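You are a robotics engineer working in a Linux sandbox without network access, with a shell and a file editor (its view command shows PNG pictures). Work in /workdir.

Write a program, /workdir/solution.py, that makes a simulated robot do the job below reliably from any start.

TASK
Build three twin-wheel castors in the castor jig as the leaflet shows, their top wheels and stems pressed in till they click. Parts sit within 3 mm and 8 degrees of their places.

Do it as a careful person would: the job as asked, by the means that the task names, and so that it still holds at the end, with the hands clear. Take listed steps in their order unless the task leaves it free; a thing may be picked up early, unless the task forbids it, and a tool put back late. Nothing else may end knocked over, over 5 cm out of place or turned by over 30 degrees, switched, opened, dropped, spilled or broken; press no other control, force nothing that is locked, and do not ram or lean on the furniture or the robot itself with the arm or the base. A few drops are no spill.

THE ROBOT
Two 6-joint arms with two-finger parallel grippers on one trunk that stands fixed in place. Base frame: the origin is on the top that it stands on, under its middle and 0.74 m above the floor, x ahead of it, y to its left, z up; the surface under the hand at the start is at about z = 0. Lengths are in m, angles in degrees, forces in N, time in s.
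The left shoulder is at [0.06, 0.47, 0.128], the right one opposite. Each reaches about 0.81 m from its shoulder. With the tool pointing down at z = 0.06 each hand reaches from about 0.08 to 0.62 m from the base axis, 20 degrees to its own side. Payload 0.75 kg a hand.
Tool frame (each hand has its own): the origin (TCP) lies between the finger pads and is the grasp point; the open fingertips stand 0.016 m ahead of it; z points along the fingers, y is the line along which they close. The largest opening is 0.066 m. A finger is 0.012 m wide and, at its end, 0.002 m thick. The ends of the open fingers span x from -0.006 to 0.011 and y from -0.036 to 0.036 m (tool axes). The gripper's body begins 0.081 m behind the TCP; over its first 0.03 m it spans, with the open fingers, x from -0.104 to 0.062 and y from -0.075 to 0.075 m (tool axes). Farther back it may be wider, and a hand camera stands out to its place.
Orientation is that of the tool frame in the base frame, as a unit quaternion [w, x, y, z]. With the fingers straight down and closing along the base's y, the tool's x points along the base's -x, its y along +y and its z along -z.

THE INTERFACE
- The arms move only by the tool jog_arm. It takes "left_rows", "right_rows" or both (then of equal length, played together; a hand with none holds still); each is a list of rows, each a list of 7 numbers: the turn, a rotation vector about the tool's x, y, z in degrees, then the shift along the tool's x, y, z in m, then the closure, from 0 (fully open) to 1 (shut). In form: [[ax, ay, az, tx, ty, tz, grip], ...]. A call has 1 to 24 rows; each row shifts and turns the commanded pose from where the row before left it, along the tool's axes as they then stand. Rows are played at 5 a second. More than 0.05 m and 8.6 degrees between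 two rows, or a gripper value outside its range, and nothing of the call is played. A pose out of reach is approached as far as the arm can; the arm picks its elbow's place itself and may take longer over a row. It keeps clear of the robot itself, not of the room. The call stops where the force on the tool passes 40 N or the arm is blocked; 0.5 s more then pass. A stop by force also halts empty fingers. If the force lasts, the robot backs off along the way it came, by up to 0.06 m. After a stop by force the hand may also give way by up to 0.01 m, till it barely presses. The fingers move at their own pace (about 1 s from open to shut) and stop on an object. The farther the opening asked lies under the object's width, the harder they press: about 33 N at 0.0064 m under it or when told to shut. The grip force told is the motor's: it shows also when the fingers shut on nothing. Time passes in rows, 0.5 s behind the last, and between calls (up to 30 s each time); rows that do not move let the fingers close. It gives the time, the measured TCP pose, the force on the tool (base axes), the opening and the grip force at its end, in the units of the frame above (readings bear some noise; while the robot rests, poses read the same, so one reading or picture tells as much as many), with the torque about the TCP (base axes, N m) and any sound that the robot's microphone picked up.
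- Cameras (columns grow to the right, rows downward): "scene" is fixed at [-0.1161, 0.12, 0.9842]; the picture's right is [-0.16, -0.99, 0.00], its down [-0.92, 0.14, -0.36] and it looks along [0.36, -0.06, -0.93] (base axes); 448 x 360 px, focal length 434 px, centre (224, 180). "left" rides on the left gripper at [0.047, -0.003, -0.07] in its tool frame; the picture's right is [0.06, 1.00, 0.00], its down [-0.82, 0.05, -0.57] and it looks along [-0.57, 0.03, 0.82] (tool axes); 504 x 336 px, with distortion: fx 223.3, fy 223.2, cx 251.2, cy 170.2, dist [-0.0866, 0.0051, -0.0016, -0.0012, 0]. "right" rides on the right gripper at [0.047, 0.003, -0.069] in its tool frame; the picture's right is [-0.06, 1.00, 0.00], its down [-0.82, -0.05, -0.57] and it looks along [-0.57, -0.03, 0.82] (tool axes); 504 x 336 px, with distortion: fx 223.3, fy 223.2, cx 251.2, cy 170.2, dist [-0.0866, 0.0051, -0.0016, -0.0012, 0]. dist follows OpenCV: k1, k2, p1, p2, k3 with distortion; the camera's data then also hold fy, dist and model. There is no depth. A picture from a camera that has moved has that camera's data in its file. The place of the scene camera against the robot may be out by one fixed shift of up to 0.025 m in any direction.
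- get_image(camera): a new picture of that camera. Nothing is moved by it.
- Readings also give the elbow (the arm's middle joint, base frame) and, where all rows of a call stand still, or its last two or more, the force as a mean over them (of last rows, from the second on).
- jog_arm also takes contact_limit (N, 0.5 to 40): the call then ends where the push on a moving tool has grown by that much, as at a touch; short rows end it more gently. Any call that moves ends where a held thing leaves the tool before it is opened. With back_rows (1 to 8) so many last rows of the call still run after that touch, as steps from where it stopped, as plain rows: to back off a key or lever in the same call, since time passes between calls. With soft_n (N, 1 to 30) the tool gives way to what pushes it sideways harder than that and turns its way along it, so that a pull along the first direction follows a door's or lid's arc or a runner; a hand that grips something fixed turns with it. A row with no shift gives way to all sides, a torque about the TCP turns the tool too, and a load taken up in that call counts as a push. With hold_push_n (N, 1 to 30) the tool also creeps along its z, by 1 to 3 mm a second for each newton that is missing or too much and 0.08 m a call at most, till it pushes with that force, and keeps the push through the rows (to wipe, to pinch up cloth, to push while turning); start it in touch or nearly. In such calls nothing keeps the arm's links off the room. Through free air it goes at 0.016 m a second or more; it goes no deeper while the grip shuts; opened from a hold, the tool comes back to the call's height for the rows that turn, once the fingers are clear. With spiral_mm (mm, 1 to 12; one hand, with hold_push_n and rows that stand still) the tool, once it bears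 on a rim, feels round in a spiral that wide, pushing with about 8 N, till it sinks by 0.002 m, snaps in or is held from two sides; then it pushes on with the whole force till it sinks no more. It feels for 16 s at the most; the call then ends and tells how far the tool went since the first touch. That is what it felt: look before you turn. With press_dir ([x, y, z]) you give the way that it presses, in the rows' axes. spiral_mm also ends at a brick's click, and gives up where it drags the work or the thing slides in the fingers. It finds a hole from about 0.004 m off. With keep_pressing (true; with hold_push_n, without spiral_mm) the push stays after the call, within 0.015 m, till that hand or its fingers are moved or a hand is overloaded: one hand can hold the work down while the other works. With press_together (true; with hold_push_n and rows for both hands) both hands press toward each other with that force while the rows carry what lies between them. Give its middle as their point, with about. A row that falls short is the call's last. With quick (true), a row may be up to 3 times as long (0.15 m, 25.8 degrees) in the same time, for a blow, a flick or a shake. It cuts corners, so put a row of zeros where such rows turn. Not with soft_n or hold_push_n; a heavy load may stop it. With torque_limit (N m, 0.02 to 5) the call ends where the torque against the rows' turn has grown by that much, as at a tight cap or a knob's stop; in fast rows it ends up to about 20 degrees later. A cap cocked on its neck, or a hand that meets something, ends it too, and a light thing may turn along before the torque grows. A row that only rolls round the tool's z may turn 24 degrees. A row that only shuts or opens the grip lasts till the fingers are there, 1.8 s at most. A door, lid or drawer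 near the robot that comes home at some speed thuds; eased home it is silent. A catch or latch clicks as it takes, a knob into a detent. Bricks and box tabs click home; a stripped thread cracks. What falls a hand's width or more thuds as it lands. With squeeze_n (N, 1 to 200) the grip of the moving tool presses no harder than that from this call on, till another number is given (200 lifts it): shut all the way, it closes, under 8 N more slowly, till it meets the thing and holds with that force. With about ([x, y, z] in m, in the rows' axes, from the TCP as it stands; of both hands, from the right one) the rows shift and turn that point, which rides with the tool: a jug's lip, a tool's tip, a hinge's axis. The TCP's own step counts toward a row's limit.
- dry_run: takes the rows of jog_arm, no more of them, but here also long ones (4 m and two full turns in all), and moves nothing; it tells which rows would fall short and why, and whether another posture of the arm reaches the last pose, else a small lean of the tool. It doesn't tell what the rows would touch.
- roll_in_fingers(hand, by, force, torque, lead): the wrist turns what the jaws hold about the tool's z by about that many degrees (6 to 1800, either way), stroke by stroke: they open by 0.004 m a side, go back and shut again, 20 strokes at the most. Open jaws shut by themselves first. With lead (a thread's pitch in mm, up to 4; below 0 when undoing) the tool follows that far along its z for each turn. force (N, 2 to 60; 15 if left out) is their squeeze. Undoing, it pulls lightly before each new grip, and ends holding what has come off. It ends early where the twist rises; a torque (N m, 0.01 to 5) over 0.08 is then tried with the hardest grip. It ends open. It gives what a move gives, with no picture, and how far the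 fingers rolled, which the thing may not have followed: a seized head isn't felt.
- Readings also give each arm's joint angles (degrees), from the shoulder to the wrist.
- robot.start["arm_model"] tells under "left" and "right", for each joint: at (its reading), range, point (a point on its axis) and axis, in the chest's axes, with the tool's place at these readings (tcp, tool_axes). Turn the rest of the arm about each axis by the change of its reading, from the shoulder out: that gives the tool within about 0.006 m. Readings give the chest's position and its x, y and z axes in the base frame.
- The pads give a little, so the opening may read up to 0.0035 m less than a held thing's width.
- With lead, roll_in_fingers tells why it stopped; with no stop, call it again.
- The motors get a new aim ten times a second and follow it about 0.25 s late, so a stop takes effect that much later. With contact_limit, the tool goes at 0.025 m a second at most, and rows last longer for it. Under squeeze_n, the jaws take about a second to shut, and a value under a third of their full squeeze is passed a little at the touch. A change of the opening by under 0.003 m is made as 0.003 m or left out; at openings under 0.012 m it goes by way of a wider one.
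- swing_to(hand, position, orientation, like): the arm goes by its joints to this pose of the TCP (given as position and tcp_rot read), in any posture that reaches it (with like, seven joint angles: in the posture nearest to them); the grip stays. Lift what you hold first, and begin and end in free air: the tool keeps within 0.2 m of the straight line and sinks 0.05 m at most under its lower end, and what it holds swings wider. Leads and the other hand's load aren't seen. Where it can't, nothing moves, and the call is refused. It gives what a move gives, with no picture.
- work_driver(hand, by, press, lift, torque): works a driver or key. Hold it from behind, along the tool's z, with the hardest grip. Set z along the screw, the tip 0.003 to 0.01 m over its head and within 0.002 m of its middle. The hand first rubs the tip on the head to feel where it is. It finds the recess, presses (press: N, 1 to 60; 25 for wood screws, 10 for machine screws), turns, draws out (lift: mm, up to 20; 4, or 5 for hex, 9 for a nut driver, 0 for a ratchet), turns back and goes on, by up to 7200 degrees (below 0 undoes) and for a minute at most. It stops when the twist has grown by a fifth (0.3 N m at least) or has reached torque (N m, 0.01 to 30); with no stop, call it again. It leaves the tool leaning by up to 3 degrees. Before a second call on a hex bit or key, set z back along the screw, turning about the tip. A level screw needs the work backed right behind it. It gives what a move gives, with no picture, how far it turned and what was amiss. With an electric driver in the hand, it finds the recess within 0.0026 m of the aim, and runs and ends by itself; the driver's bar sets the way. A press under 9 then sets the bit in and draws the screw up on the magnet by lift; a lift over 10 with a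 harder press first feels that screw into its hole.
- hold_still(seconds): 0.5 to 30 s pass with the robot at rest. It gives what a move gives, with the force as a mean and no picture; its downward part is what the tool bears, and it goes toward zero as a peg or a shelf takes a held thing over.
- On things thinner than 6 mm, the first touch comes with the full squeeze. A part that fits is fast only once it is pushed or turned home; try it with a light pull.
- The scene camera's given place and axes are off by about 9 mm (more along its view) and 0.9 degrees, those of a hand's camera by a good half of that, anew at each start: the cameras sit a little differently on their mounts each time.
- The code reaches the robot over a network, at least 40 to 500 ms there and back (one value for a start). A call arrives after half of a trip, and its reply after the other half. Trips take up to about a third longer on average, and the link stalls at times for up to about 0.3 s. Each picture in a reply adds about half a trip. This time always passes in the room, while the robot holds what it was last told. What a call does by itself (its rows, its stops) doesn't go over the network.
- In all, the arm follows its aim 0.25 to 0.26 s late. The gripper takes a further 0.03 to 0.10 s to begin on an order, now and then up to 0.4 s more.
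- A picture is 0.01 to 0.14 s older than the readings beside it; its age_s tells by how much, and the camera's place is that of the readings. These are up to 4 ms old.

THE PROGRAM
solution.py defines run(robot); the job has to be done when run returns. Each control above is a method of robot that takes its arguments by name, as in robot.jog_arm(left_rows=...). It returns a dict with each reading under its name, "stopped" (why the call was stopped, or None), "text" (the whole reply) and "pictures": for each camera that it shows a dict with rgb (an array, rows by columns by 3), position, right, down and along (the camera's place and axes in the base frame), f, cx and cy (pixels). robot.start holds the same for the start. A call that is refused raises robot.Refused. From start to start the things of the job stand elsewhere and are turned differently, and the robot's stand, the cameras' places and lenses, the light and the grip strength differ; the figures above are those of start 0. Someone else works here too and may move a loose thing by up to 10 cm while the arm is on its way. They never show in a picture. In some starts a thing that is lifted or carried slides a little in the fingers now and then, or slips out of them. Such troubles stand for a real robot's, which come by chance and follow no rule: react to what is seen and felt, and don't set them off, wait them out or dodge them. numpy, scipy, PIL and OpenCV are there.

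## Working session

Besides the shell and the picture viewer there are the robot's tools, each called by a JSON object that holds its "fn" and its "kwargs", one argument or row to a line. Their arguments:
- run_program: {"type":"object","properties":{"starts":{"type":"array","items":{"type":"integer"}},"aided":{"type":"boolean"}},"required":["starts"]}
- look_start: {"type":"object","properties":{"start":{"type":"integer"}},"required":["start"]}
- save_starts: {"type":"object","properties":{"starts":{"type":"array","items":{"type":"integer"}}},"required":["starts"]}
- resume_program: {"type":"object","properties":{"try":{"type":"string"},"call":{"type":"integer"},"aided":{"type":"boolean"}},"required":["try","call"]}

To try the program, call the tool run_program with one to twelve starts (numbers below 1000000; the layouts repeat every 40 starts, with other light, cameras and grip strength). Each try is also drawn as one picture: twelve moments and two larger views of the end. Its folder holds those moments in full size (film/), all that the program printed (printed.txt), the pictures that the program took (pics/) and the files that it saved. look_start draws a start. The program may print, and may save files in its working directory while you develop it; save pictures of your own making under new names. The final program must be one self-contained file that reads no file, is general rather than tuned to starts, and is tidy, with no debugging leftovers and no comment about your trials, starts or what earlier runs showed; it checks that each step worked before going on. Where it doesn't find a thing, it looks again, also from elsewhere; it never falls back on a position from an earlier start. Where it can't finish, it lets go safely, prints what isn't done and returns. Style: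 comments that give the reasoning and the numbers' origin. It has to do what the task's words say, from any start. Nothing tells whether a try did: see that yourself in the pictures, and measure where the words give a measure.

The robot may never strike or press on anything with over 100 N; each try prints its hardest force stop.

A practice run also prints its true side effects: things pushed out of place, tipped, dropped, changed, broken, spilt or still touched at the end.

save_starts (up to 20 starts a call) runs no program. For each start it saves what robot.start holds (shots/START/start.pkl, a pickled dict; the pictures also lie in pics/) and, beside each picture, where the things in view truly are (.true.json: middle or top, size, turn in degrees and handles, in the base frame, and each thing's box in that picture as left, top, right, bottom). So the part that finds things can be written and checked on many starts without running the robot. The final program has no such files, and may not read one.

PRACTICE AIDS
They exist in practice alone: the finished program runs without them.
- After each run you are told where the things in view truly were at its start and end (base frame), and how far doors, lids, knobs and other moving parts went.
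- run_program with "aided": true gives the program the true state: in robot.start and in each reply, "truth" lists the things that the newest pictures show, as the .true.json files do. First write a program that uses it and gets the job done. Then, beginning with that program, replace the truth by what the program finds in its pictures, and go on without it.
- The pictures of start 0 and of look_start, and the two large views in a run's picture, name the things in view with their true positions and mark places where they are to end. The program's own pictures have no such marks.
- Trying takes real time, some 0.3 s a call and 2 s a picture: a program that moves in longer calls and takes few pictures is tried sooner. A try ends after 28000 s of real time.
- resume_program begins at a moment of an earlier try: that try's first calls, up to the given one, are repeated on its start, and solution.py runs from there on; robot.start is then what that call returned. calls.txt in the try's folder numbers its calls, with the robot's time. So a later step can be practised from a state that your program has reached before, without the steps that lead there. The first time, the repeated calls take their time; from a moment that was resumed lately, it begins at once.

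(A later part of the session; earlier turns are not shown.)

View /workdir/v/a.png

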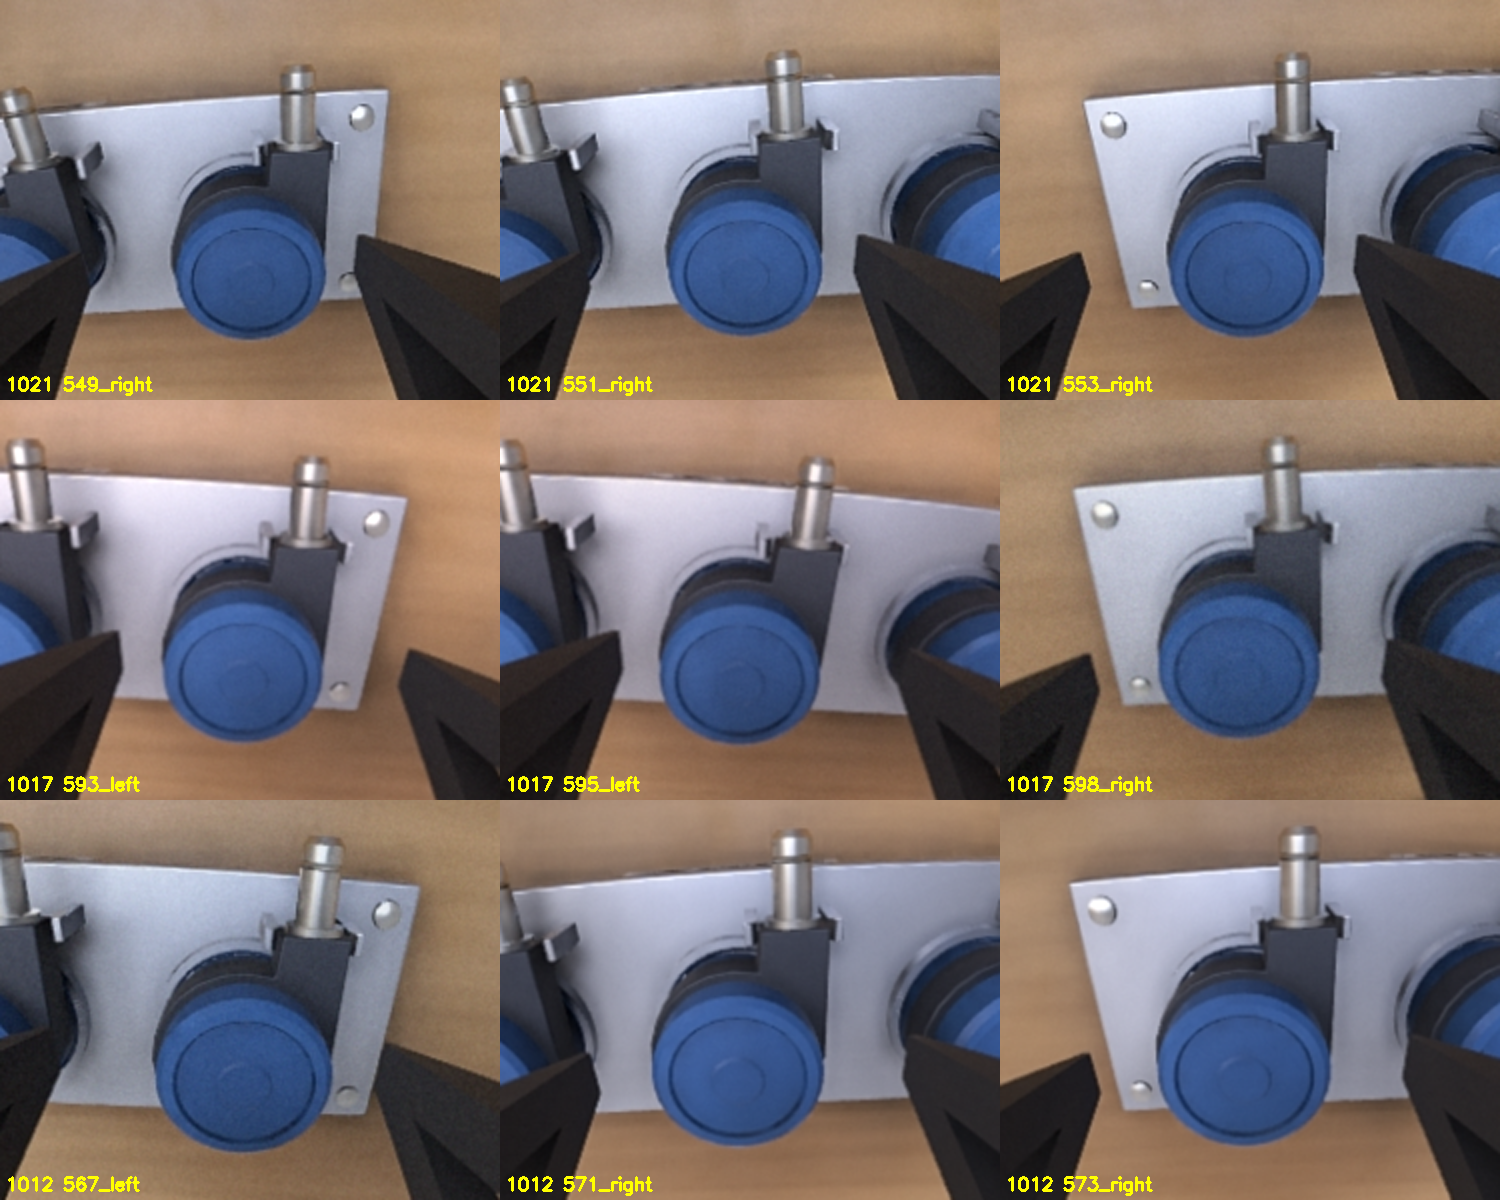

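```bash
cd /workdir && cat src/g_world.py
```

```text
# ---------------------------------------------------------------------------------------------
# What stands where
# ---------------------------------------------------------------------------------------------

CELL = 3 * MM
TABLE_GRID = np.stack(np.meshgrid(np.arange(-.15, .8, CELL), np.arange(-.75, .75, CELL), [5 * MM], indexing="ij"), -1)[:, :, 0]


class Thing:
    """`local` is its pose on its `carrier`: the table (None), an ArmModel or another Thing."""

    def __init__(self, kind, local):
        self.kind, self.local, self.carrier, self.grasp = kind, local, None, None
        self.evidence = 0  # that a wheel has a pin, or that a stem points the way it is taken to
        self.doubtful = True  # it wants a close look before it is taken
        self.askew = False  # it wants setting down and taking anew before it is fitted

    def pose(self):
        if self.carrier is None:
            return self.local.value
        return (self.carrier.pose() if isinstance(self.carrier, Thing) else self.carrier.tool()) @ self.local.value

    def middle(self):
        return apply(self.pose(), self.kind.middle)

    @property
    def unknowns(self):
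        return [self.local] + (self.carrier.unknowns if self.carrier else [])

    @property
    def loose(self):
        return self.carrier is None and bool(self.kind.rests)

    def slack(self):
        """How it may have moved unnoticed: between two flat fingers, on the table, or by its play in the jig."""
        if isinstance(self.carrier, ArmModel):  # it slides under its weight, and swings about the pads
            back = inverse(self.local.value)
            down, axis = back[:3, :3] @ (self.carrier.tool()[2, :3] * [1, 0, 1]), back[:3, 1]
            moves = np.array([np.r_[down, 0 * down] * 4 * MM, np.r_[np.cross(apply(back, PADS), axis), axis] * 3 * DEG])
            return moves.T @ moves + covariance_of(spread(.25, .5))
        if self.loose:
            return on_table(self.pose(), 3, 8)
        return covariance_of(spread(1.9, 5)) if self.kind is SNAP_WHEEL else on_table(self.pose(), 1, 2)  # it shows a castor's tilt


def on_table(frame, shift_mm, turn_degrees):
    """The covariance of a pose that may only slide and turn on the table."""
    return covariance_of(spread([shift_mm, shift_mm, .15], [.15, .15, turn_degrees]), frame[:3, :3].T)


def trial_shifts(covariance):
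    """Where to start a fit from, for a place so uncertain that the nearest edges may be the wrong ones."""
    variances, axes = np.linalg.eigh(covariance[:3, :3])
    return [0 * X] + [axis * factor * variance ** .5 for variance, axis in zip(variances, axes.T)
                      for factor in (-2, -1, 1, 2) if variance > (2 * MM) ** 2]


def best_match(paleness, pale_boxes, wood_boxes):
    """Where a pattern of pale and wooden boxes (x0, x1, y0, y1 in mm) fits the table's map best.

    The score is 2 for a perfect match and 0 on an even ground. Jig and leaflet face the robot, more or less.
    """
    half = 80
    cells = np.stack(np.meshgrid(*[np.arange(-half, half + 1) * CELL / MM] * 2, [0], indexing="ij"), -1)[:, :, 0]
    matches = []
    for angle in np.arange(-30, 31, 3) * DEG:
        x, y, _ = np.moveaxis(cells @ turn(Z * angle), -1, 0)
        pattern = 0
        for sign, boxes in ((1, pale_boxes), (-1, wood_boxes)):
            for x0, x1, y0, y1 in boxes:
                inside = (x > x0) & (x < x1) & (y > y0) & (y < y1)
                pattern = pattern + sign * inside / inside.sum() / len(boxes)
        scores = cv2.filter2D(paleness, -1, np.float32(pattern), borderType=cv2.BORDER_CONSTANT)
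        cell = np.unravel_index(scores.argmax(), scores.shape)
        matches.append((scores[cell], pose(TABLE_GRID[cell] * [1, 1, 0], turn(Z * angle))))
    return max(matches, key=lambda match: match[0])


class World:
    def __init__(self):
        self.belief = Filter()
        self.things = []
        self.jig = self.leaflet = self.examined = None
        self.furniture = robot_furniture()
        self.lost_at = []  # where parts have gone missing
        self.paleness = np.zeros(TABLE_GRID.shape[:2], np.float32)  # 1 pale, -1 wood, 0 other or not seen yet

    def add(self, kind, frame, covariance):
        self.things.append(Thing(kind, self.belief.add(frame, covariance)))
        return self.things[-1]

    def calibrate(self, sightings):
        """Finds the jig's place and the arms' errors from (Look, Fit of the jig), then takes those pictures in."""
        look, fit = sightings[-1]
        rough = look.camera() @ fit.placed
        self.jig = self.add(JIG, pose(rough[:3, 3] * [1, 1, 0], turn(Z * heading(rough[:3, 0]))),
                            covariance_of(spread([50, 50, 0], [0, 0, 15])))
        self.belief.adjust([(lambda look=look: look.placed(self.jig), fit.placed,
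                             np.linalg.inv(fit.information + np.eye(6)) + covariance_of(spread(1, .3))) for look, fit in sightings])
        for look, _ in sightings:
            look.chart()
        for look, _ in sightings:
            present = look.arm.joints
            look.arm.stand_at(look.joints)
            look.take_in()
            look.arm.stand_at(present)

    def find_leaflet(self):
        """The wall behind the table is pale too, so wood has to show before the leaflet and at both its ends."""
        score, frame = best_match(self.paleness, [(5, 40, -200, 200)], [(-35, -8, -200, 200), (0, 15, -260, -222), (0, 15, 222, 260)])
        if score > 1.75:
            self.leaflet = self.add(LEAFLET, frame, covariance_of(spread([6, 12, 1], [.2, 1, 2])))

    def amid_table(self, place):
        return self.paleness[np.linalg.norm((TABLE_GRID - place)[..., :2], axis=2) < .07].sum() * CELL ** 2 < -.6 * np.pi * .07 ** 2

    def add_cradle(self, stem):
        cradle = self.add(CRADLE, inverse(IN_RACK), np.zeros((6, 6)))
        cradle.carrier = stem
        self.hand_to(cradle, None, 0)

    def loose(self, kind):
        return [thing for thing in self.things if thing.kind is kind and thing.loose]

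    def lose(self, thing):
        if thing in self.things:
            self.things.remove(thing)
            self.lost_at.append(thing.middle())

    def hand_to(self, thing, carrier, covariance):
        """From now on the thing rides with another carrier; the change may have moved it by `covariance`."""
        anchor = Thing(None, Unknown(pose(), []))
        anchor.carrier = carrier
        self.belief.redefine(thing.local, lambda: inverse(anchor.pose()) @ thing.pose(), thing.unknowns + anchor.unknowns)
        self.belief.loosen(thing.local, covariance)
        thing.carrier = carrier

    def reverse(self, thing):
        self.belief.redefine(thing.local, lambda: thing.local.value @ thing.kind.end_for_end, [thing.local])

    def square_in_fingers(self, thing, meant):
        """Shutting fingers bring a part to their middle and lay its sides flat on their own."""
        def offset():
            local = thing.local.value
            return pose(local[:3, 3] - meant[:3, 3], local[:3, :3] @ meant[:3, :3].T)

        self.belief.loosen(thing.local, covariance_of(spread([0, 2, 0], [3, 0, 3]), thing.local.value[:3, :3].T))
        value, jacobian = self.belief.linearised(offset, [thing.local])
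        information = np.diag(1 / spread([np.inf, .3, np.inf], [.7, np.inf, 1.5]) ** 2)
        self.belief.update(jacobian, information, information @ change_between(value, pose()))

    def relocate(self, thing, frame):
        """A part has been found anew at this pose, or (None) not at all."""
        if frame is None:
            self.lose(thing)
            return
        rest = thing.kind.rest_near(frame)
        thing.doubtful, thing.askew, thing.evidence = False, rest is None, thing.evidence or int(thing.kind is not SNAP_WHEEL)
        if rest is None:
            self.seat(thing, None, frame, covariance_of(spread(1, 3)))
        else:
            self.seat(thing, None, rest, on_table(rest, 1.5, 3))

    def seat(self, thing, carrier, local, covariance):
        self.belief.redefine(thing.local, lambda: local, [])
        self.belief.loosen(thing.local, covariance)
        thing.carrier = carrier


class Look:
    """One picture from a hand's camera, worked into the world. `measured` lists the things it has shown."""

    def __init__(self, world, arm, picture):
        self.world, self.belief, self.arm, self.view = world, world.belief, arm, View(picture)
        if arm.opening > FULL_OPENING - .3 * MM and arm.finger_looks < 4:
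            self.measure_fingers()
        self.fingers = [(shape, arm.finger(side)) for side, shape in FINGERS.items()]
        self.behind_fingers = np.any([self.view.silhouette(*finger, 2) for finger in self.fingers], axis=0)
        self.joints, self.measured = arm.joints, []

    def take_in(self):
        if self.world.leaflet is None:
            self.chart()
            self.world.find_leaflet()
        for thing in list(self.world.things):
            if thing.kind is not CRADLE and thing is not self.world.examined:
                self.follow(thing)
        self.chart()
        if self.world.examined is None:
            self.discover()

    def chart(self):
        paleness = self.table_map()
        self.world.paleness = np.where(paleness != 0, paleness, self.world.paleness)

    def camera(self):
        return self.arm.camera(self.joints)

    def placed(self, thing):
        return inverse(self.camera()) @ thing.pose()

    def blockers(self, kind, placed, itself=None):
        """The fingers, and the things that lie in about the same direction as one that stands at `placed`."""
        def cone(other_kind, other_placed):
            middle = apply(other_placed, other_kind.middle)
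            ratio = other_kind.radius / np.linalg.norm(middle)
            return unit(middle), np.arcsin(ratio) if ratio < 1 else np.pi

        found, back, (axis, width) = list(self.fingers), inverse(self.camera()), cone(kind, placed)
        for other in self.world.things:
            other_placed = back @ other.pose()
            other_axis, other_width = cone(other.kind, other_placed)
            if other is not itself and np.arccos(np.clip(axis @ other_axis, -1, 1)) < width + other_width + .05:
                found.append((other.kind.shape, other_placed))
        return found

    def fit(self, thing, slack=0, start=None):
        guess, jacobian = self.belief.linearised(lambda: self.placed(thing), set(thing.unknowns + self.arm.unknowns))
        covariance = jacobian @ self.belief.covariance @ jacobian.T + slack
        doubtful = 13 * MM if thing.carrier and thing.kind is not STEM else -np.inf  # the upper rims lie just above this
        at_hand = thing.carrier or np.linalg.norm(thing.middle() - apply(self.arm.tool(), PADS)) < 15 * MM
        shape = thing.kind.when_held if at_hand else thing.kind.shape
        return Fit(self.view, shape, guess, covariance, self.blockers(thing.kind, guess, thing), start, doubtful), jacobian

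    def accept(self, thing, fit, jacobian):
        trust = .02 if thing.kind is LEAFLET else 1  # its shape is only roughly known
        self.belief.update(jacobian, trust * fit.information, trust * fit.pull)
        self.measured.append(thing)
        if thing.loose and thing.kind.colour == BLUE:
            thing.evidence += self.pin_evidence(fit.placed)
            thing.kind = AXLE_WHEEL if thing.evidence > 0 else SNAP_WHEEL
        if fit.shape is STEM.shape:
            self.check_direction(thing, fit)

    def check_direction(self, stem, fit):
        """A stem's outline is much the same either way round, but its collar is off the middle."""
        other = Fit(self.view, STEM.shape, fit.placed @ STEM.end_for_end, on_table(stem.pose(), 1, 2), fit.blockers)
        stem.evidence += (fit.detail - other.detail) / fit.placed[2, 3] ** 2
        if stem.evidence < 0:
            self.world.reverse(stem)
            stem.evidence *= -1

    def follow(self, thing):
        """Measures a known thing. If it isn't quite where it was, it may have slid; if bare wood shows, it's gone."""
        if thing.kind.rests and not self.view.contains(self.view.pixels(apply(self.placed(thing), thing.kind.middle)), 0):
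            return
        fit, jacobian = self.fit(thing)
        if fit.length < 15:
            return
        if thing.kind.rests and (fit.support < .8 or fit.surprise > 12):
            slack = thing.slack()
            second = max((self.fit(thing, slack, self.placed(thing) @ pose(shift))[0] for shift in trial_shifts(slack)), key=Fit.merit)
            if second.support > .7 and second.merit() > fit.merit() + .08:
                self.belief.loosen(thing.local, slack)
                fit = second
        if fit.support > .55 and fit.surprise < 40:
            self.accept(thing, fit, jacobian)
        elif thing.loose and self.share(WOOD, thing.kind, self.placed(thing)) > .75:
            self.world.lose(thing)

    def share(self, material, kind, placed):
        """How much of a thing's silhouette shows a material."""
        covered = self.view.materials[self.view.silhouette(kind.shape, placed)]
        return (covered == material).sum() / (len(covered) + 5)

    def swing_of(self, yoke):
        """How far a fitted yoke is turned round its axle."""
        guesses = [self.placed(yoke) @ pose(rotation=turn(Z * angle * DEG)) for angle in range(-90, 91, 6)]
        fits = [Fit(self.view, YOKE.shape, guess, yoke.slack(), self.blockers(YOKE, guess, yoke)) for guess in guesses]
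        best = max(fits, key=lambda fit: (fit.merit() - .5) * fit.length)  # outline that is met, less outline that isn't
        return change_between(self.placed(self.world.jig), best.placed)[5]

    def shows_nose(self, stem):
        """Bare steel is 50 grey levels or more brighter than the dark yoke beyond it; a socket round it is not."""
        points = apply(stem.pose(), np.linspace((13, 23), (17, 26), 5)[..., None] * Z * MM) + Z * 4.75 * MM
        nose, beyond = np.median(self.view.colours(self.view.pixels(apply(inverse(self.camera()), points)))[..., 1], axis=0)
        return nose > beyond + 25

    def pin_evidence(self, placed):
        """Above zero where a pin shows over a wheel's middle: a streak whose colour differs from that on both its sides.

        A pin's differs by 0.5 or more (as a logarithm), a bare wheel's by about 0.1.
        """
        aside = unit(np.cross(Z, inverse(placed)[:3, 3]))
        points = np.linspace(18, 41, 12)[:, None, None] * Z + np.array([-6.5, -2, 0, 2, 6.5])[:, None] * aside
        pixels = self.view.pixels(apply(placed, points * MM))
        if not self.view.contains(pixels, 0).all() or self.behind_fingers[tuple(np.rint(pixels).astype(int).T[::-1])].any():
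            return 0
        colours = np.log(self.view.colours(pixels) + 10)
        contrast = np.linalg.norm(colours[:, 1:4, None] - colours[:, None, ::4], axis=-1).min(2).max(1).mean()
        return np.clip(contrast - .3, -.2, .2) / placed[2, 3] ** 2

    def table_map(self):
        """Jig and leaflet count as table once they are known."""
        seen = apply(inverse(self.camera()), TABLE_GRID)
        pixels = np.float32(self.view.pixels(seen))
        paleness = np.float32(self.view.materials == PALE) - (self.view.materials == WOOD)
        for thing in filter(None, (self.world.jig, self.world.leaflet)):
            paleness[self.view.silhouette(thing.kind.shape, self.placed(thing), 2)] = -1
        paleness = cv2.remap(paleness * ~self.behind_fingers, pixels[..., 0], pixels[..., 1], cv2.INTER_NEAREST)
        return paleness * ((seen[..., 2] > .02) & (np.linalg.norm(seen, axis=2) < 2.2 * self.camera()[2, 3]))

    def measure_fingers(self):
        """The open fingers' edges tell how the camera sits on its mount."""
        guess, jacobian = self.belief.linearised(lambda: inverse(self.arm.mount.value), [self.arm.mount])
        covariance = jacobian @ self.belief.covariance @ jacobian.T
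        fit = max((Fit(self.view, OPEN_FINGERS, guess, covariance, [], guess @ pose(shift)) for shift in trial_shifts(covariance)),
                  key=Fit.merit)
        if fit.merit() > .6:
            self.belief.update(jacobian, fit.information, fit.pull)
            self.arm.finger_looks += 1

    def find_jig(self):
        """The jig's Fit or None, found without trusting the arm's readings, which may be off by several degrees."""
        score, frame = best_match(self.table_map(), [(-47, 37, -135, 135)],
                                  [(-75, -55, -140, 140), (45, 65, -140, 140), (-50, 40, -170, -148), (-50, 40, 148, 170)])
        rough = Fit(self.view, JIG.shape, inverse(self.camera()) @ frame, covariance_of(spread(15, 5)), self.fingers)
        fit = Fit(self.view, JIG.shape, rough.placed, covariance_of(spread(3, 2)), self.fingers)
        return fit if score > 1.1 and fit.support > .85 and fit.length > 200 else None

    def patches(self, kind, itself=None):
        """The patches that may be parts of a kind, by their colour, size and place, and that no other thing accounts for."""
        hidden, eye = self.behind_fingers.copy(), self.camera()[:3, 3]
        for thing in self.world.things:
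            if thing is not itself and thing.kind is not CRADLE and (thing.kind is not JIG or kind is STEM):  # both are steel
                hidden |= self.view.silhouette(thing.kind.shape, self.placed(thing), 2)
        _, labels, stats, _ = cv2.connectedComponentsWithStats(np.uint8((self.view.materials == kind.colour) & ~hidden))
        patches = [Patch(self, kind, labels == label, hidden, itself)
                   for label in 1 + np.flatnonzero(stats[1:, cv2.CC_STAT_AREA] > 25)]
        return [patch for patch in patches if .45 < patch.size / kind.radius < 2.5 and np.linalg.norm(patch.place - eye) < 1.9 * eye[2]
                and self.world.amid_table(patch.place) and self.world.furniture.distances(patch.place[None]) > -3 * MM]

    def discover(self):
        """Tries the parts' shapes, as they are laid out, on each patch that has the table all round it."""
        for kind in (SNAP_WHEEL, BUSH, YOKE, STEM):
            for patch in self.patches(kind):
                if patch.borders_on(WOOD) > .45 and patch.borders_on(kind.colour) < .3:
                    self.try_patch(kind, patch)

    def try_patch(self, kind, patch):
        height, guesses, trials = apply(kind.laid_out, kind.middle)[2], [], []
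        place = patch.under(patch.mask, height)
        for angle in np.arange(0, 360, 15) * DEG if kind in (YOKE, STEM) else [0]:
            frame = kind.placed(place, turn(Z * angle) @ kind.laid_out[:3, :3])
            guesses.append(shifted(frame, place - patch.under(patch.silhouette(frame), height)))
        for frame in sorted(guesses, key=patch.overlap)[-3:]:
            fit = patch.fit(frame, on_table(frame, 3, 8) + covariance_of(spread(.5, .3)))
            overlap = patch.overlap(self.camera() @ fit.placed)
            if fit.support > .7 and fit.length > 20 and overlap > .5:
                trials.append((fit.support + overlap, frame, fit.placed))
        if trials:
            _, frame, placed = max(trials, key=lambda trial: trial[0])
            thing = self.world.add(kind, frame, on_table(frame, 6, 15))
            self.accept(thing, *self.fit(thing, start=placed))


class Patch:
    """Pixels of a kind's colour in one Look. `hidden` marks where the rest of the part could not show."""

    def __init__(self, look, kind, mask, hidden, itself):
        self.look, self.view, self.camera = look, look.view, look.camera()
        self.kind, self.hidden, self.itself = kind, hidden, itself
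        hull = cv2.convexHull(cv2.findNonZero(np.uint8(mask)))
        self.mask = mask if kind is YOKE else (cv2.fillConvexPoly(np.uint8(mask), hull, 1) > 0) & ~hidden
        self.place = self.under(self.mask, 10 * MM)
        self.size = self.mask.sum() ** .5 * apply(inverse(self.camera), self.place)[2] / self.view.focal[0]

    def ray(self, mask):
        return unit(self.camera[:3, :3] @ self.view.rays(centroid(mask)))

    def under(self, mask, height):
        ray = self.ray(mask)
        return self.camera[:3, 3] + ray * (height - self.camera[2, 3]) / min(ray[2], -.05)

    def borders_on(self, material):
        border = self.view.materials[widened(self.mask, 4) & ~widened(self.mask, 1)]
        return (border == material).sum() / (len(border) + 1)

    def silhouette(self, frame):
        return self.view.silhouette(self.kind.shape, inverse(self.camera) @ frame)

    def overlap(self, frame):
        shown = self.silhouette(frame)
        return (shown & self.mask).sum() / ((shown | self.mask).sum() - .8 * (shown & self.hidden).sum())

    def fit(self, frame, covariance):
        guess = inverse(self.camera) @ frame
        return Fit(self.view, self.kind.shape, guess, covariance, self.look.blockers(self.kind, guess, self.itself))


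def free_pose(thing, looks):
    """A part's pose from several sides, whichever way up it lies and on whatever; None if no pose explains them."""
    kind, patches = thing.kind, []
    for look in looks:
        near = [patch for patch in look.patches(kind, thing)
                if np.linalg.norm(np.cross(patch.ray(patch.mask), thing.middle() - patch.camera[:3, 3])) < .035]
        patches += sorted(near, key=lambda patch: patch.size)[-1:]
    if not patches:
        return None
    # The point nearest to all lines of sight, held a little by the believed place in case they are parallel.
    pulls = [(np.eye(3) - np.outer(*[patch.ray(patch.mask)] * 2), patch.camera[:3, 3]) for patch in patches]
    pulls.append((np.eye(3) / 30, thing.middle()))
    middle = np.linalg.solve(sum(weight for weight, _ in pulls), sum(weight @ point for weight, point in pulls))

    def overlap(frame):
        return np.mean([patch.overlap(frame) for patch in patches])

    def refined(frame, covariance):
        fits = [patch.fit(frame, covariance) for patch in patches]
        information, pull = np.linalg.inv(covariance), 0
        for fit in fits:  # each camera's own place is uncertain by about 0.6 mm
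            damping = np.linalg.inv(np.eye(6) + fit.information @ covariance_of(spread(.6, 0)))
            information, pull = information + damping @ fit.information, pull + damping @ fit.pull
        frame = changed(frame, np.linalg.solve(information, pull))
        return np.mean([fit.merit() + fit.detail / 100 for fit in fits]) + overlap(frame) / 2, frame

    frames = sorted((kind.placed(place, rotation) for place in (middle, thing.middle()) for rotation in kind.attitudes()), key=overlap)
    for count, deviations in ((80, spread(4, 12)), (20, spread(1.5, 5)), (6, spread(.8, 2))):
        merits, frames = zip(*sorted((refined(frame, covariance_of(deviations)) for frame in [*frames[-count:], thing.pose()]),
                                     key=lambda trial: trial[0]))
    frame = frames[-1] @ kind.end_for_end if kind is BUSH and frames[-1][2, 2] < 0 else frames[-1]
    return frame if merits[-1] > .85 else None
```

```bash
cd /workdir && cp solution.py final_040.py && cat mk.sh f1.py ed.py; echo ----; cat lib.py | head -70; echo ----; grep -l -i "replay" *.py; echo ----; cat sw0.py; nproc; ls -d runs/03[6-9]*|wc -l
```

```text
#!/bin/bash
cat src/*.py devtail.py $1 > solution.py; python -m py_compile solution.py
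def main(robot):
    t0=time.time()
    job=Job(robot);job.begin()
    go(job,t0)
def go(job,t0):
    _a=Job.step;robot=job.arms[0].robot;robot.job=job
    def step(self):
        if len(robot.log)>1300: raise RuntimeError("too long")
        n=len(robot.log)-1+getattr(self,'base',0);m=self.missing()
        checkpoint(self,str(n));_a(self)
        if len(self.missing())<len(m): print('DONE',m[0][0].name,'real %.0f cpu %.0f sim %.0f'%(time.time()-t0,time.process_time(),max(a.reply['time_s'] for a in self.arms)))
    Job.step=step
    try: job.build();job.review()
    except Setback as s: print('GIVING UP',s)
    checkpoint(job,'end');job.finish()
    print('\n'*3000)
def sub(p,a,b):
    p='/workdir/src/'+[f for f in __import__('os').listdir('/workdir/src') if f.startswith(p+'_')][0] if len(p)==1 else p
    s=open(p).read();assert a in s,(p,a);open(p,'w').write(s.replace(a,b,1))
----
import glob,pickle,sys
exec(compile(''.join(open(f).read() for f in sorted(glob.glob('/workdir/src/*.py'))),'/workdir/all.py','exec'))
open('/workdir/all.py','w').write(''.join(open(f).read() for f in sorted(glob.glob('/workdir/src/*.py'))))
from mont import mont,shot
np.set_printoptions(precision=2,suppress=True,linewidth=170)
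----
c4.py
c8.py
sv.py
----
from viz import *
from viz import _logs
import re
for d in [d for r in sys.argv[1:] for d in sorted(glob.glob(f'runs/{r}*'))]:
    txt=open(d+'/printed.txt').read();out=[]
    for m in re.finditer(r'look (\d+) [^\n]*\nchk',txt):
        n=int(m[1]);look=relook(d,n);arm=look.arm
        ys=[t for t in arm.world.things if t.kind.name=='yoke' and isinstance(t.carrier,Thing)]
        if not ys: continue
        y=min(ys,key=lambda t:np.linalg.norm(look.view.pixels(look.placed(t)[:3,3])-[251,145]))
        out.append((n,round(look.swing_of(y)/DEG)))
    print(d,out);_logs.clear()
2
30
```

```bash
cd /workdir && cat src/d_view.py src/e_filter.py
```

```text
# ---------------------------------------------------------------------------------------------
# Pictures
# ---------------------------------------------------------------------------------------------

def widened(mask, pixels):
    """A mask grown by so many pixels, or shrunk if they are negative."""
    disc = cv2.getStructuringElement(cv2.MORPH_ELLIPSE, (2 * abs(pixels) + 1,) * 2)
    return (cv2.dilate if pixels > 0 else cv2.erode)(mask.astype(np.uint8), disc) > 0


def centroid(mask):
    moments = cv2.moments(mask.astype(np.uint8))
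    return np.array([moments["m10"], moments["m01"]]) / max(moments["m00"], 1)


class View:
    """A picture with its lens. Points are given in the camera's frame (right, down, along)."""

    def __init__(self, picture):
        self.size = np.array(picture["rgb"].shape[1::-1])
        self.focal = np.array([picture["f"], picture["fy"]])
        self.centre = np.array([picture["cx"], picture["cy"]])
        self.distortion = np.array(picture["dist"], float)
        self.rgb = self.balanced(np.asarray(picture["rgb"], np.float32))
        red, green, blue = cv2.GaussianBlur(self.rgb, (0, 0), .6).transpose(2, 0, 1)
        self.materials = np.select([blue > 1.4 * red + 10, blue < .68 * green - 8,
                                    (blue > .75 * red) & (green < 88), blue > .78 * red, red < 40],
                                   [BLUE, BRASS, DARK, PALE, DARK], WOOD).astype(np.uint8)

    @staticmethod
    def balanced(rgb):
        """Takes out the light's and the camera's cast by bringing the table's wood to one colour."""
        sample = rgb[::3, ::3].reshape(-1, 3)
        red, _, blue = sample.T
        wood = sample[(blue < .75 * red) & (blue > .3 * red) & (red > 60)]
        return rgb * np.float32([160, 126, 93] / np.median(wood, axis=0)) if len(wood) > 100 else rgb

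    def pixels(self, points):
        k1, k2, p1, p2, k3 = self.distortion
        flat = points[..., :2] / np.maximum(points[..., 2:], 1e-4)
        x, y = flat[..., 0], flat[..., 1]
        r2 = np.minimum(x * x + y * y, 4)  # beyond the picture's corners the polynomial means nothing
        radial = 1 + r2 * (k1 + r2 * (k2 + r2 * k3))
        skew = np.stack([2 * p1 * x * y + p2 * (r2 + 2 * x * x), p1 * (r2 + 2 * y * y) + 2 * p2 * x * y], -1)
        return (flat * radial[..., None] + skew * (r2 < 4)[..., None]) * self.focal + self.centre

    def rays(self, pixels):
        rays = np.concatenate([(pixels - self.centre) / self.focal, np.ones_like(pixels[..., :1])], -1)
        for _ in range(12):
            rays[..., :2] += (pixels - self.pixels(rays)) / self.focal
        return rays

    def contains(self, pixels, margin):
        return ((pixels > margin) & (pixels < self.size - 1 - margin)).all(-1)

    def silhouette(self, shape, placed, grow=0):
        """The pixels that a shape covers when it stands at `placed`, widened by `grow` pixels."""
        mask = np.zeros(self.materials.shape, np.uint8)
        for corners in shape.corners:
            corners = apply(placed, corners)
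            corners = corners[corners[:, 2] > .003]
            if len(corners) > 2:  # straight edges bend in the picture, so each is drawn in pieces
                hull = corners[cv2.convexHull(np.float32(corners[:, :2] / corners[:, 2:]), returnPoints=False)[:, 0]]
                pieces = np.linspace(hull, np.roll(hull, -1, axis=0), 8, endpoint=False, axis=1).reshape(-1, 3)
                cv2.fillPoly(mask, [np.int32(self.pixels(pieces).clip(-4000, 4000) * 16)], 1, shift=4)
        return widened(mask, grow)

    def colours(self, pixels):
        pixels = pixels.astype(np.float32)
        return cv2.remap(self.rgb, pixels[..., 0], pixels[..., 1], cv2.INTER_LINEAR, borderMode=cv2.BORDER_REPLICATE)

    def find_edges(self, pixels, normals, kinds, reach):
        """How far along each normal the nearest strong edge of its kind lies (px), and its strength."""
        steps = np.arange(-reach - 2.5, reach + 2.6, .5)
        across = pixels[:, None] + steps[:, None] * normals[:, None]
        along = normals[:, None, ::-1] * [1, -1]
        red, green, blue = sum(self.colours(across + side * along) for side in (-1, 0, 1)).transpose(2, 0, 1) / 3
        # For each kind a mix of colours that rises outwards. Light and shade hardly change it on one side of the edge.
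        mixes = [red - .5 * blue, 1.5 * blue - .9 * green, .6 * abs(red - .9 * blue) + .4 * green, red - 1.65 * blue, -blue, green]
        slope = gaussian_filter1d(np.choose(kinds[:, None], mixes), 1.3, axis=1, order=1) * 2
        slope[kinds == EITHER] = abs(slope[kinds == EITHER])
        before, here, after, steps = slope[:, 4:-6], slope[:, 5:-5], slope[:, 6:-4], steps[5:-5]
        score = here * (here >= before) * (here > after) * np.exp(-.7 * (steps / reach) ** 2)
        best = np.arange(len(pixels)), score.argmax(1)
        bend = np.minimum(before[best] - 2 * here[best] + after[best], -1e-6)
        offset = steps[best[1]] + np.clip(.25 * (before[best] - after[best]) / bend, -.5, .5)
        return offset, np.where(score[best] > 0, here[best], 0)


class Fit:
    """Lays a shape's edges on those in a picture, from a guessed pose with a known covariance.

    `blockers` are (shape, pose) of what may hide it. Edges under the height `doubtful_below` count only
    against wood, for on steel they run into their own mirror image. Afterwards `support` is the share
    of the outline that has an edge under it, `length` how much outline could be seen (px), and
    `information` and `pull` are the normal equations for the change of the guess.
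    """

    def __init__(self, view, shape, guess, covariance, blockers, start=None, doubtful_below=-np.inf):
        self.view, self.shape, self.blockers, self.doubtful_below = view, shape, blockers, doubtful_below
        self.placed = guess if start is None else start
        self.change = change_between(guess, self.placed)
        self.support = self.length = self.surprise = self.detail = 0
        self.information, self.pull = np.zeros((6, 6)), np.zeros(6)
        reach, fine_rounds = None, 0
        while fine_rounds < 3:
            pixels, normals, kinds, slopes, lengths = self.edges(fine=reach is not None and reach < 4)
            if len(pixels) < 6:
                self.support = self.length = 0
                return
            if reach is None:
                reach = np.clip(2.5 * np.sqrt(np.percentile(((slopes @ covariance) * slopes).sum(1), 90)), 2.5, 25)
            offsets, strengths = view.find_edges(pixels, normals, kinds, reach)
            sure = kinds != EITHER
            # Points nearer together than 4 px tell the same; an edge under 7 grey levels a pixel may be grain.
            weights = np.minimum(1, lengths / 4) * strengths ** 2 / (strengths ** 2 + 7 ** 2) * np.where(sure, 1, .3)
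            self.weigh(slopes, offsets, weights / (1 + (offsets * 3.5 / reach) ** 2), sure)
            solved = np.linalg.solve(np.eye(6) + self.information @ covariance, self.pull)
            self.change = covariance @ solved
            self.placed, self.surprise = changed(guess, self.change), self.change @ solved
            self.length = lengths[sure].sum()
            met = abs(offsets) < 1 + .25 * MM * np.linalg.norm(slopes[:, :3], axis=1)
            self.support = lengths[sure & met & (strengths > 3)].sum() / (self.length + 1e-9)
            self.detail = strengths[~sure & met].sum() / (np.count_nonzero(~sure) + 1)
            reach = max(2, .6 * reach)
            fine_rounds += reach == 2

    def merit(self):
        return self.support - self.surprise / 100

    def edges(self, fine):
        """The edge points in sight: pixel, outward normal, kind, motion along the normal with the pose, length."""
        rotation = self.placed[:3, :3]
        points, tangents, outward, kinds, lengths = self.shape.edges_seen_from(inverse(self.placed)[:3, 3])
        seen = apply(self.placed, points)
        keep = np.flatnonzero((kinds >= 0) & (fine | (kinds != EITHER)) & (seen[:, 2] > .01)
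                              & self.view.contains(self.view.pixels(seen), 4))
        for shape, placed, margin in [(self.shape, self.placed, -.2 * MM)] + [(*b, 1.2 * MM) for b in self.blockers]:
            back = inverse(placed)
            keep = keep[~shape.hides(back[:3, 3], apply(back, seen[keep]), margin)]
        pixels = self.view.pixels(seen[keep])
        motion = np.stack([(self.view.pixels(seen[keep] + 1e-6 * axis) - pixels) / 1e-6 for axis in rotation.T], -1)
        along, out = (np.einsum("nij,nj->ni", motion, vectors[keep]) for vectors in (tangents, outward))
        normals = unit(along[:, ::-1] * [1, -1])
        normals *= np.sign((normals * out).sum(1))[:, None]
        slopes = np.einsum("ni,nij->nj", normals, motion)
        columns, rows = np.rint(pixels + 4 * normals).astype(int).T
        clear = (points[keep, 2] > self.doubtful_below) | (self.view.materials[rows, columns] == WOOD)
        return [column[clear] for column in (pixels, normals, kinds[keep], np.c_[slopes, np.cross(points[keep], slopes)],
                                             np.linalg.norm(along, axis=1) * lengths[keep])]

    def weigh(self, slopes, offsets, weights, sure):
        """Neighbouring points err alike, so all count as 30 at the most. Blur and an error of size move
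        the whole outline in or out; that is a seventh unknown, which is eliminated here."""
        scale = np.linalg.norm(slopes[:, :3], axis=1)  # px per m
        weights = weights / (1 + weights.sum() / 30) / (.3 ** 2 + (.1 * MM * scale) ** 2)
        rows = np.c_[slopes, offsets + slopes @ self.change, sure]
        normal = rows.T @ (rows * weights[:, None])
        normal[7, 7] += 1 / (.25 ** 2 + (.08 * MM * scale.mean()) ** 2)
        normal -= np.outer(normal[7], normal[7]) / normal[7, 7]
        self.information, self.pull = normal[:6, :6], normal[:6, 6]


# ---------------------------------------------------------------------------------------------
# One Kalman filter holds all that is unknown: the errors of both arms and the poses of the things.
# ---------------------------------------------------------------------------------------------

def spread(shift_mm, turn_degrees):
    """The six standard deviations of a pose."""
    return np.r_[np.broadcast_to(shift_mm, 3) * MM, np.broadcast_to(turn_degrees, 3) * DEG]


def covariance_of(deviations, axes=np.eye(3)):
    """The covariance of a pose whose deviations are given along other axes (the columns of `axes`)."""
    factor = np.kron(np.eye(2), axes) * deviations
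    return factor @ factor.T


class Unknown:
    """A vector or a pose, with its rows in the filter's covariance."""

    def __init__(self, value, rows):
        self.value, self.rows = value, rows
        self.block = np.ix_(rows, rows)

    def moved(self, change):
        return changed(self.value, change) if self.value.ndim == 2 else self.value + change


class Filter:
    def __init__(self):
        self.unknowns = []
        self.covariance = np.zeros((0, 0))

    def add(self, value, covariance):
        unknown = Unknown(np.array(value, float), len(self.covariance) + np.arange(len(covariance)))
        self.unknowns.append(unknown)
        self.covariance = np.pad(self.covariance, (0, len(covariance)))
        self.loosen(unknown, covariance)
        return unknown

    def loosen(self, unknown, covariance):
        self.covariance[unknown.block] += covariance

    def fade(self, unknown, kept, covariance):
        """Forgets all but a share of an unknown whose mean is zero and whose covariance is given."""
        unknown.value = unknown.value * kept
        self.covariance[unknown.rows] *= kept
        self.covariance[:, unknown.rows] *= kept
        self.loosen(unknown, covariance * (1 - kept ** 2))

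    def linearised(self, function, unknowns):
        """A pose that depends on some unknowns, and its Jacobian."""
        value, jacobian = function(), np.zeros((6, len(self.covariance)))
        for unknown in unknowns:
            kept = unknown.value
            for row, step in zip(unknown.rows, np.eye(len(unknown.rows)) * 1e-6):
                unknown.value = unknown.moved(step)
                jacobian[:, row] = change_between(value, function()) / 1e-6
                unknown.value = kept
        return value, jacobian

    def redefine(self, unknown, function, unknowns):
        unknown.value, jacobian = self.linearised(function, unknowns)
        self.covariance[unknown.rows] = jacobian @ self.covariance
        self.covariance[:, unknown.rows] = self.covariance @ jacobian.T

    def adjust(self, measurements):
        """Works in poses that lie too far from the belief for one linear step: all at once, by Gauss and Newton.

        Each is (function, measured value, covariance). One that contradicts the others counts for less.
        """
        starts, change = [unknown.value for unknown in self.unknowns], np.zeros(len(self.covariance))
        for tolerated in (np.inf, np.inf, 300, 100, 30, 30):
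            information, pull = 0, 0
            for function, measured, covariance in measurements:
                value, jacobian = self.linearised(function, self.unknowns)
                miss, weight = change_between(value, measured), np.linalg.inv(covariance)
                weight /= 1 + miss @ weight @ miss / tolerated
                information += jacobian.T @ weight @ jacobian
                pull += jacobian.T @ weight @ (miss + jacobian @ change)
            left = self.covariance @ np.linalg.inv(np.eye(len(change)) + information @ self.covariance)
            change = left @ pull
            for unknown, start in zip(self.unknowns, starts):
                unknown.value = start
                unknown.value = unknown.moved(change[unknown.rows])
        self.covariance = (left + left.T) / 2

    def update(self, jacobian, information, pull):
        cross = self.covariance @ jacobian.T
        gain = cross @ np.linalg.inv(np.eye(6) + information @ jacobian @ cross)
        change = gain @ pull
        for unknown in self.unknowns:
            unknown.value = unknown.moved(change[unknown.rows])
        left = self.covariance - gain @ information @ cross.T
        # A twentieth of each correction stays in doubt, for what the linearisation has missed.
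        self.covariance = (left + left.T) / 2 + np.diag((change / 20) ** 2)
```

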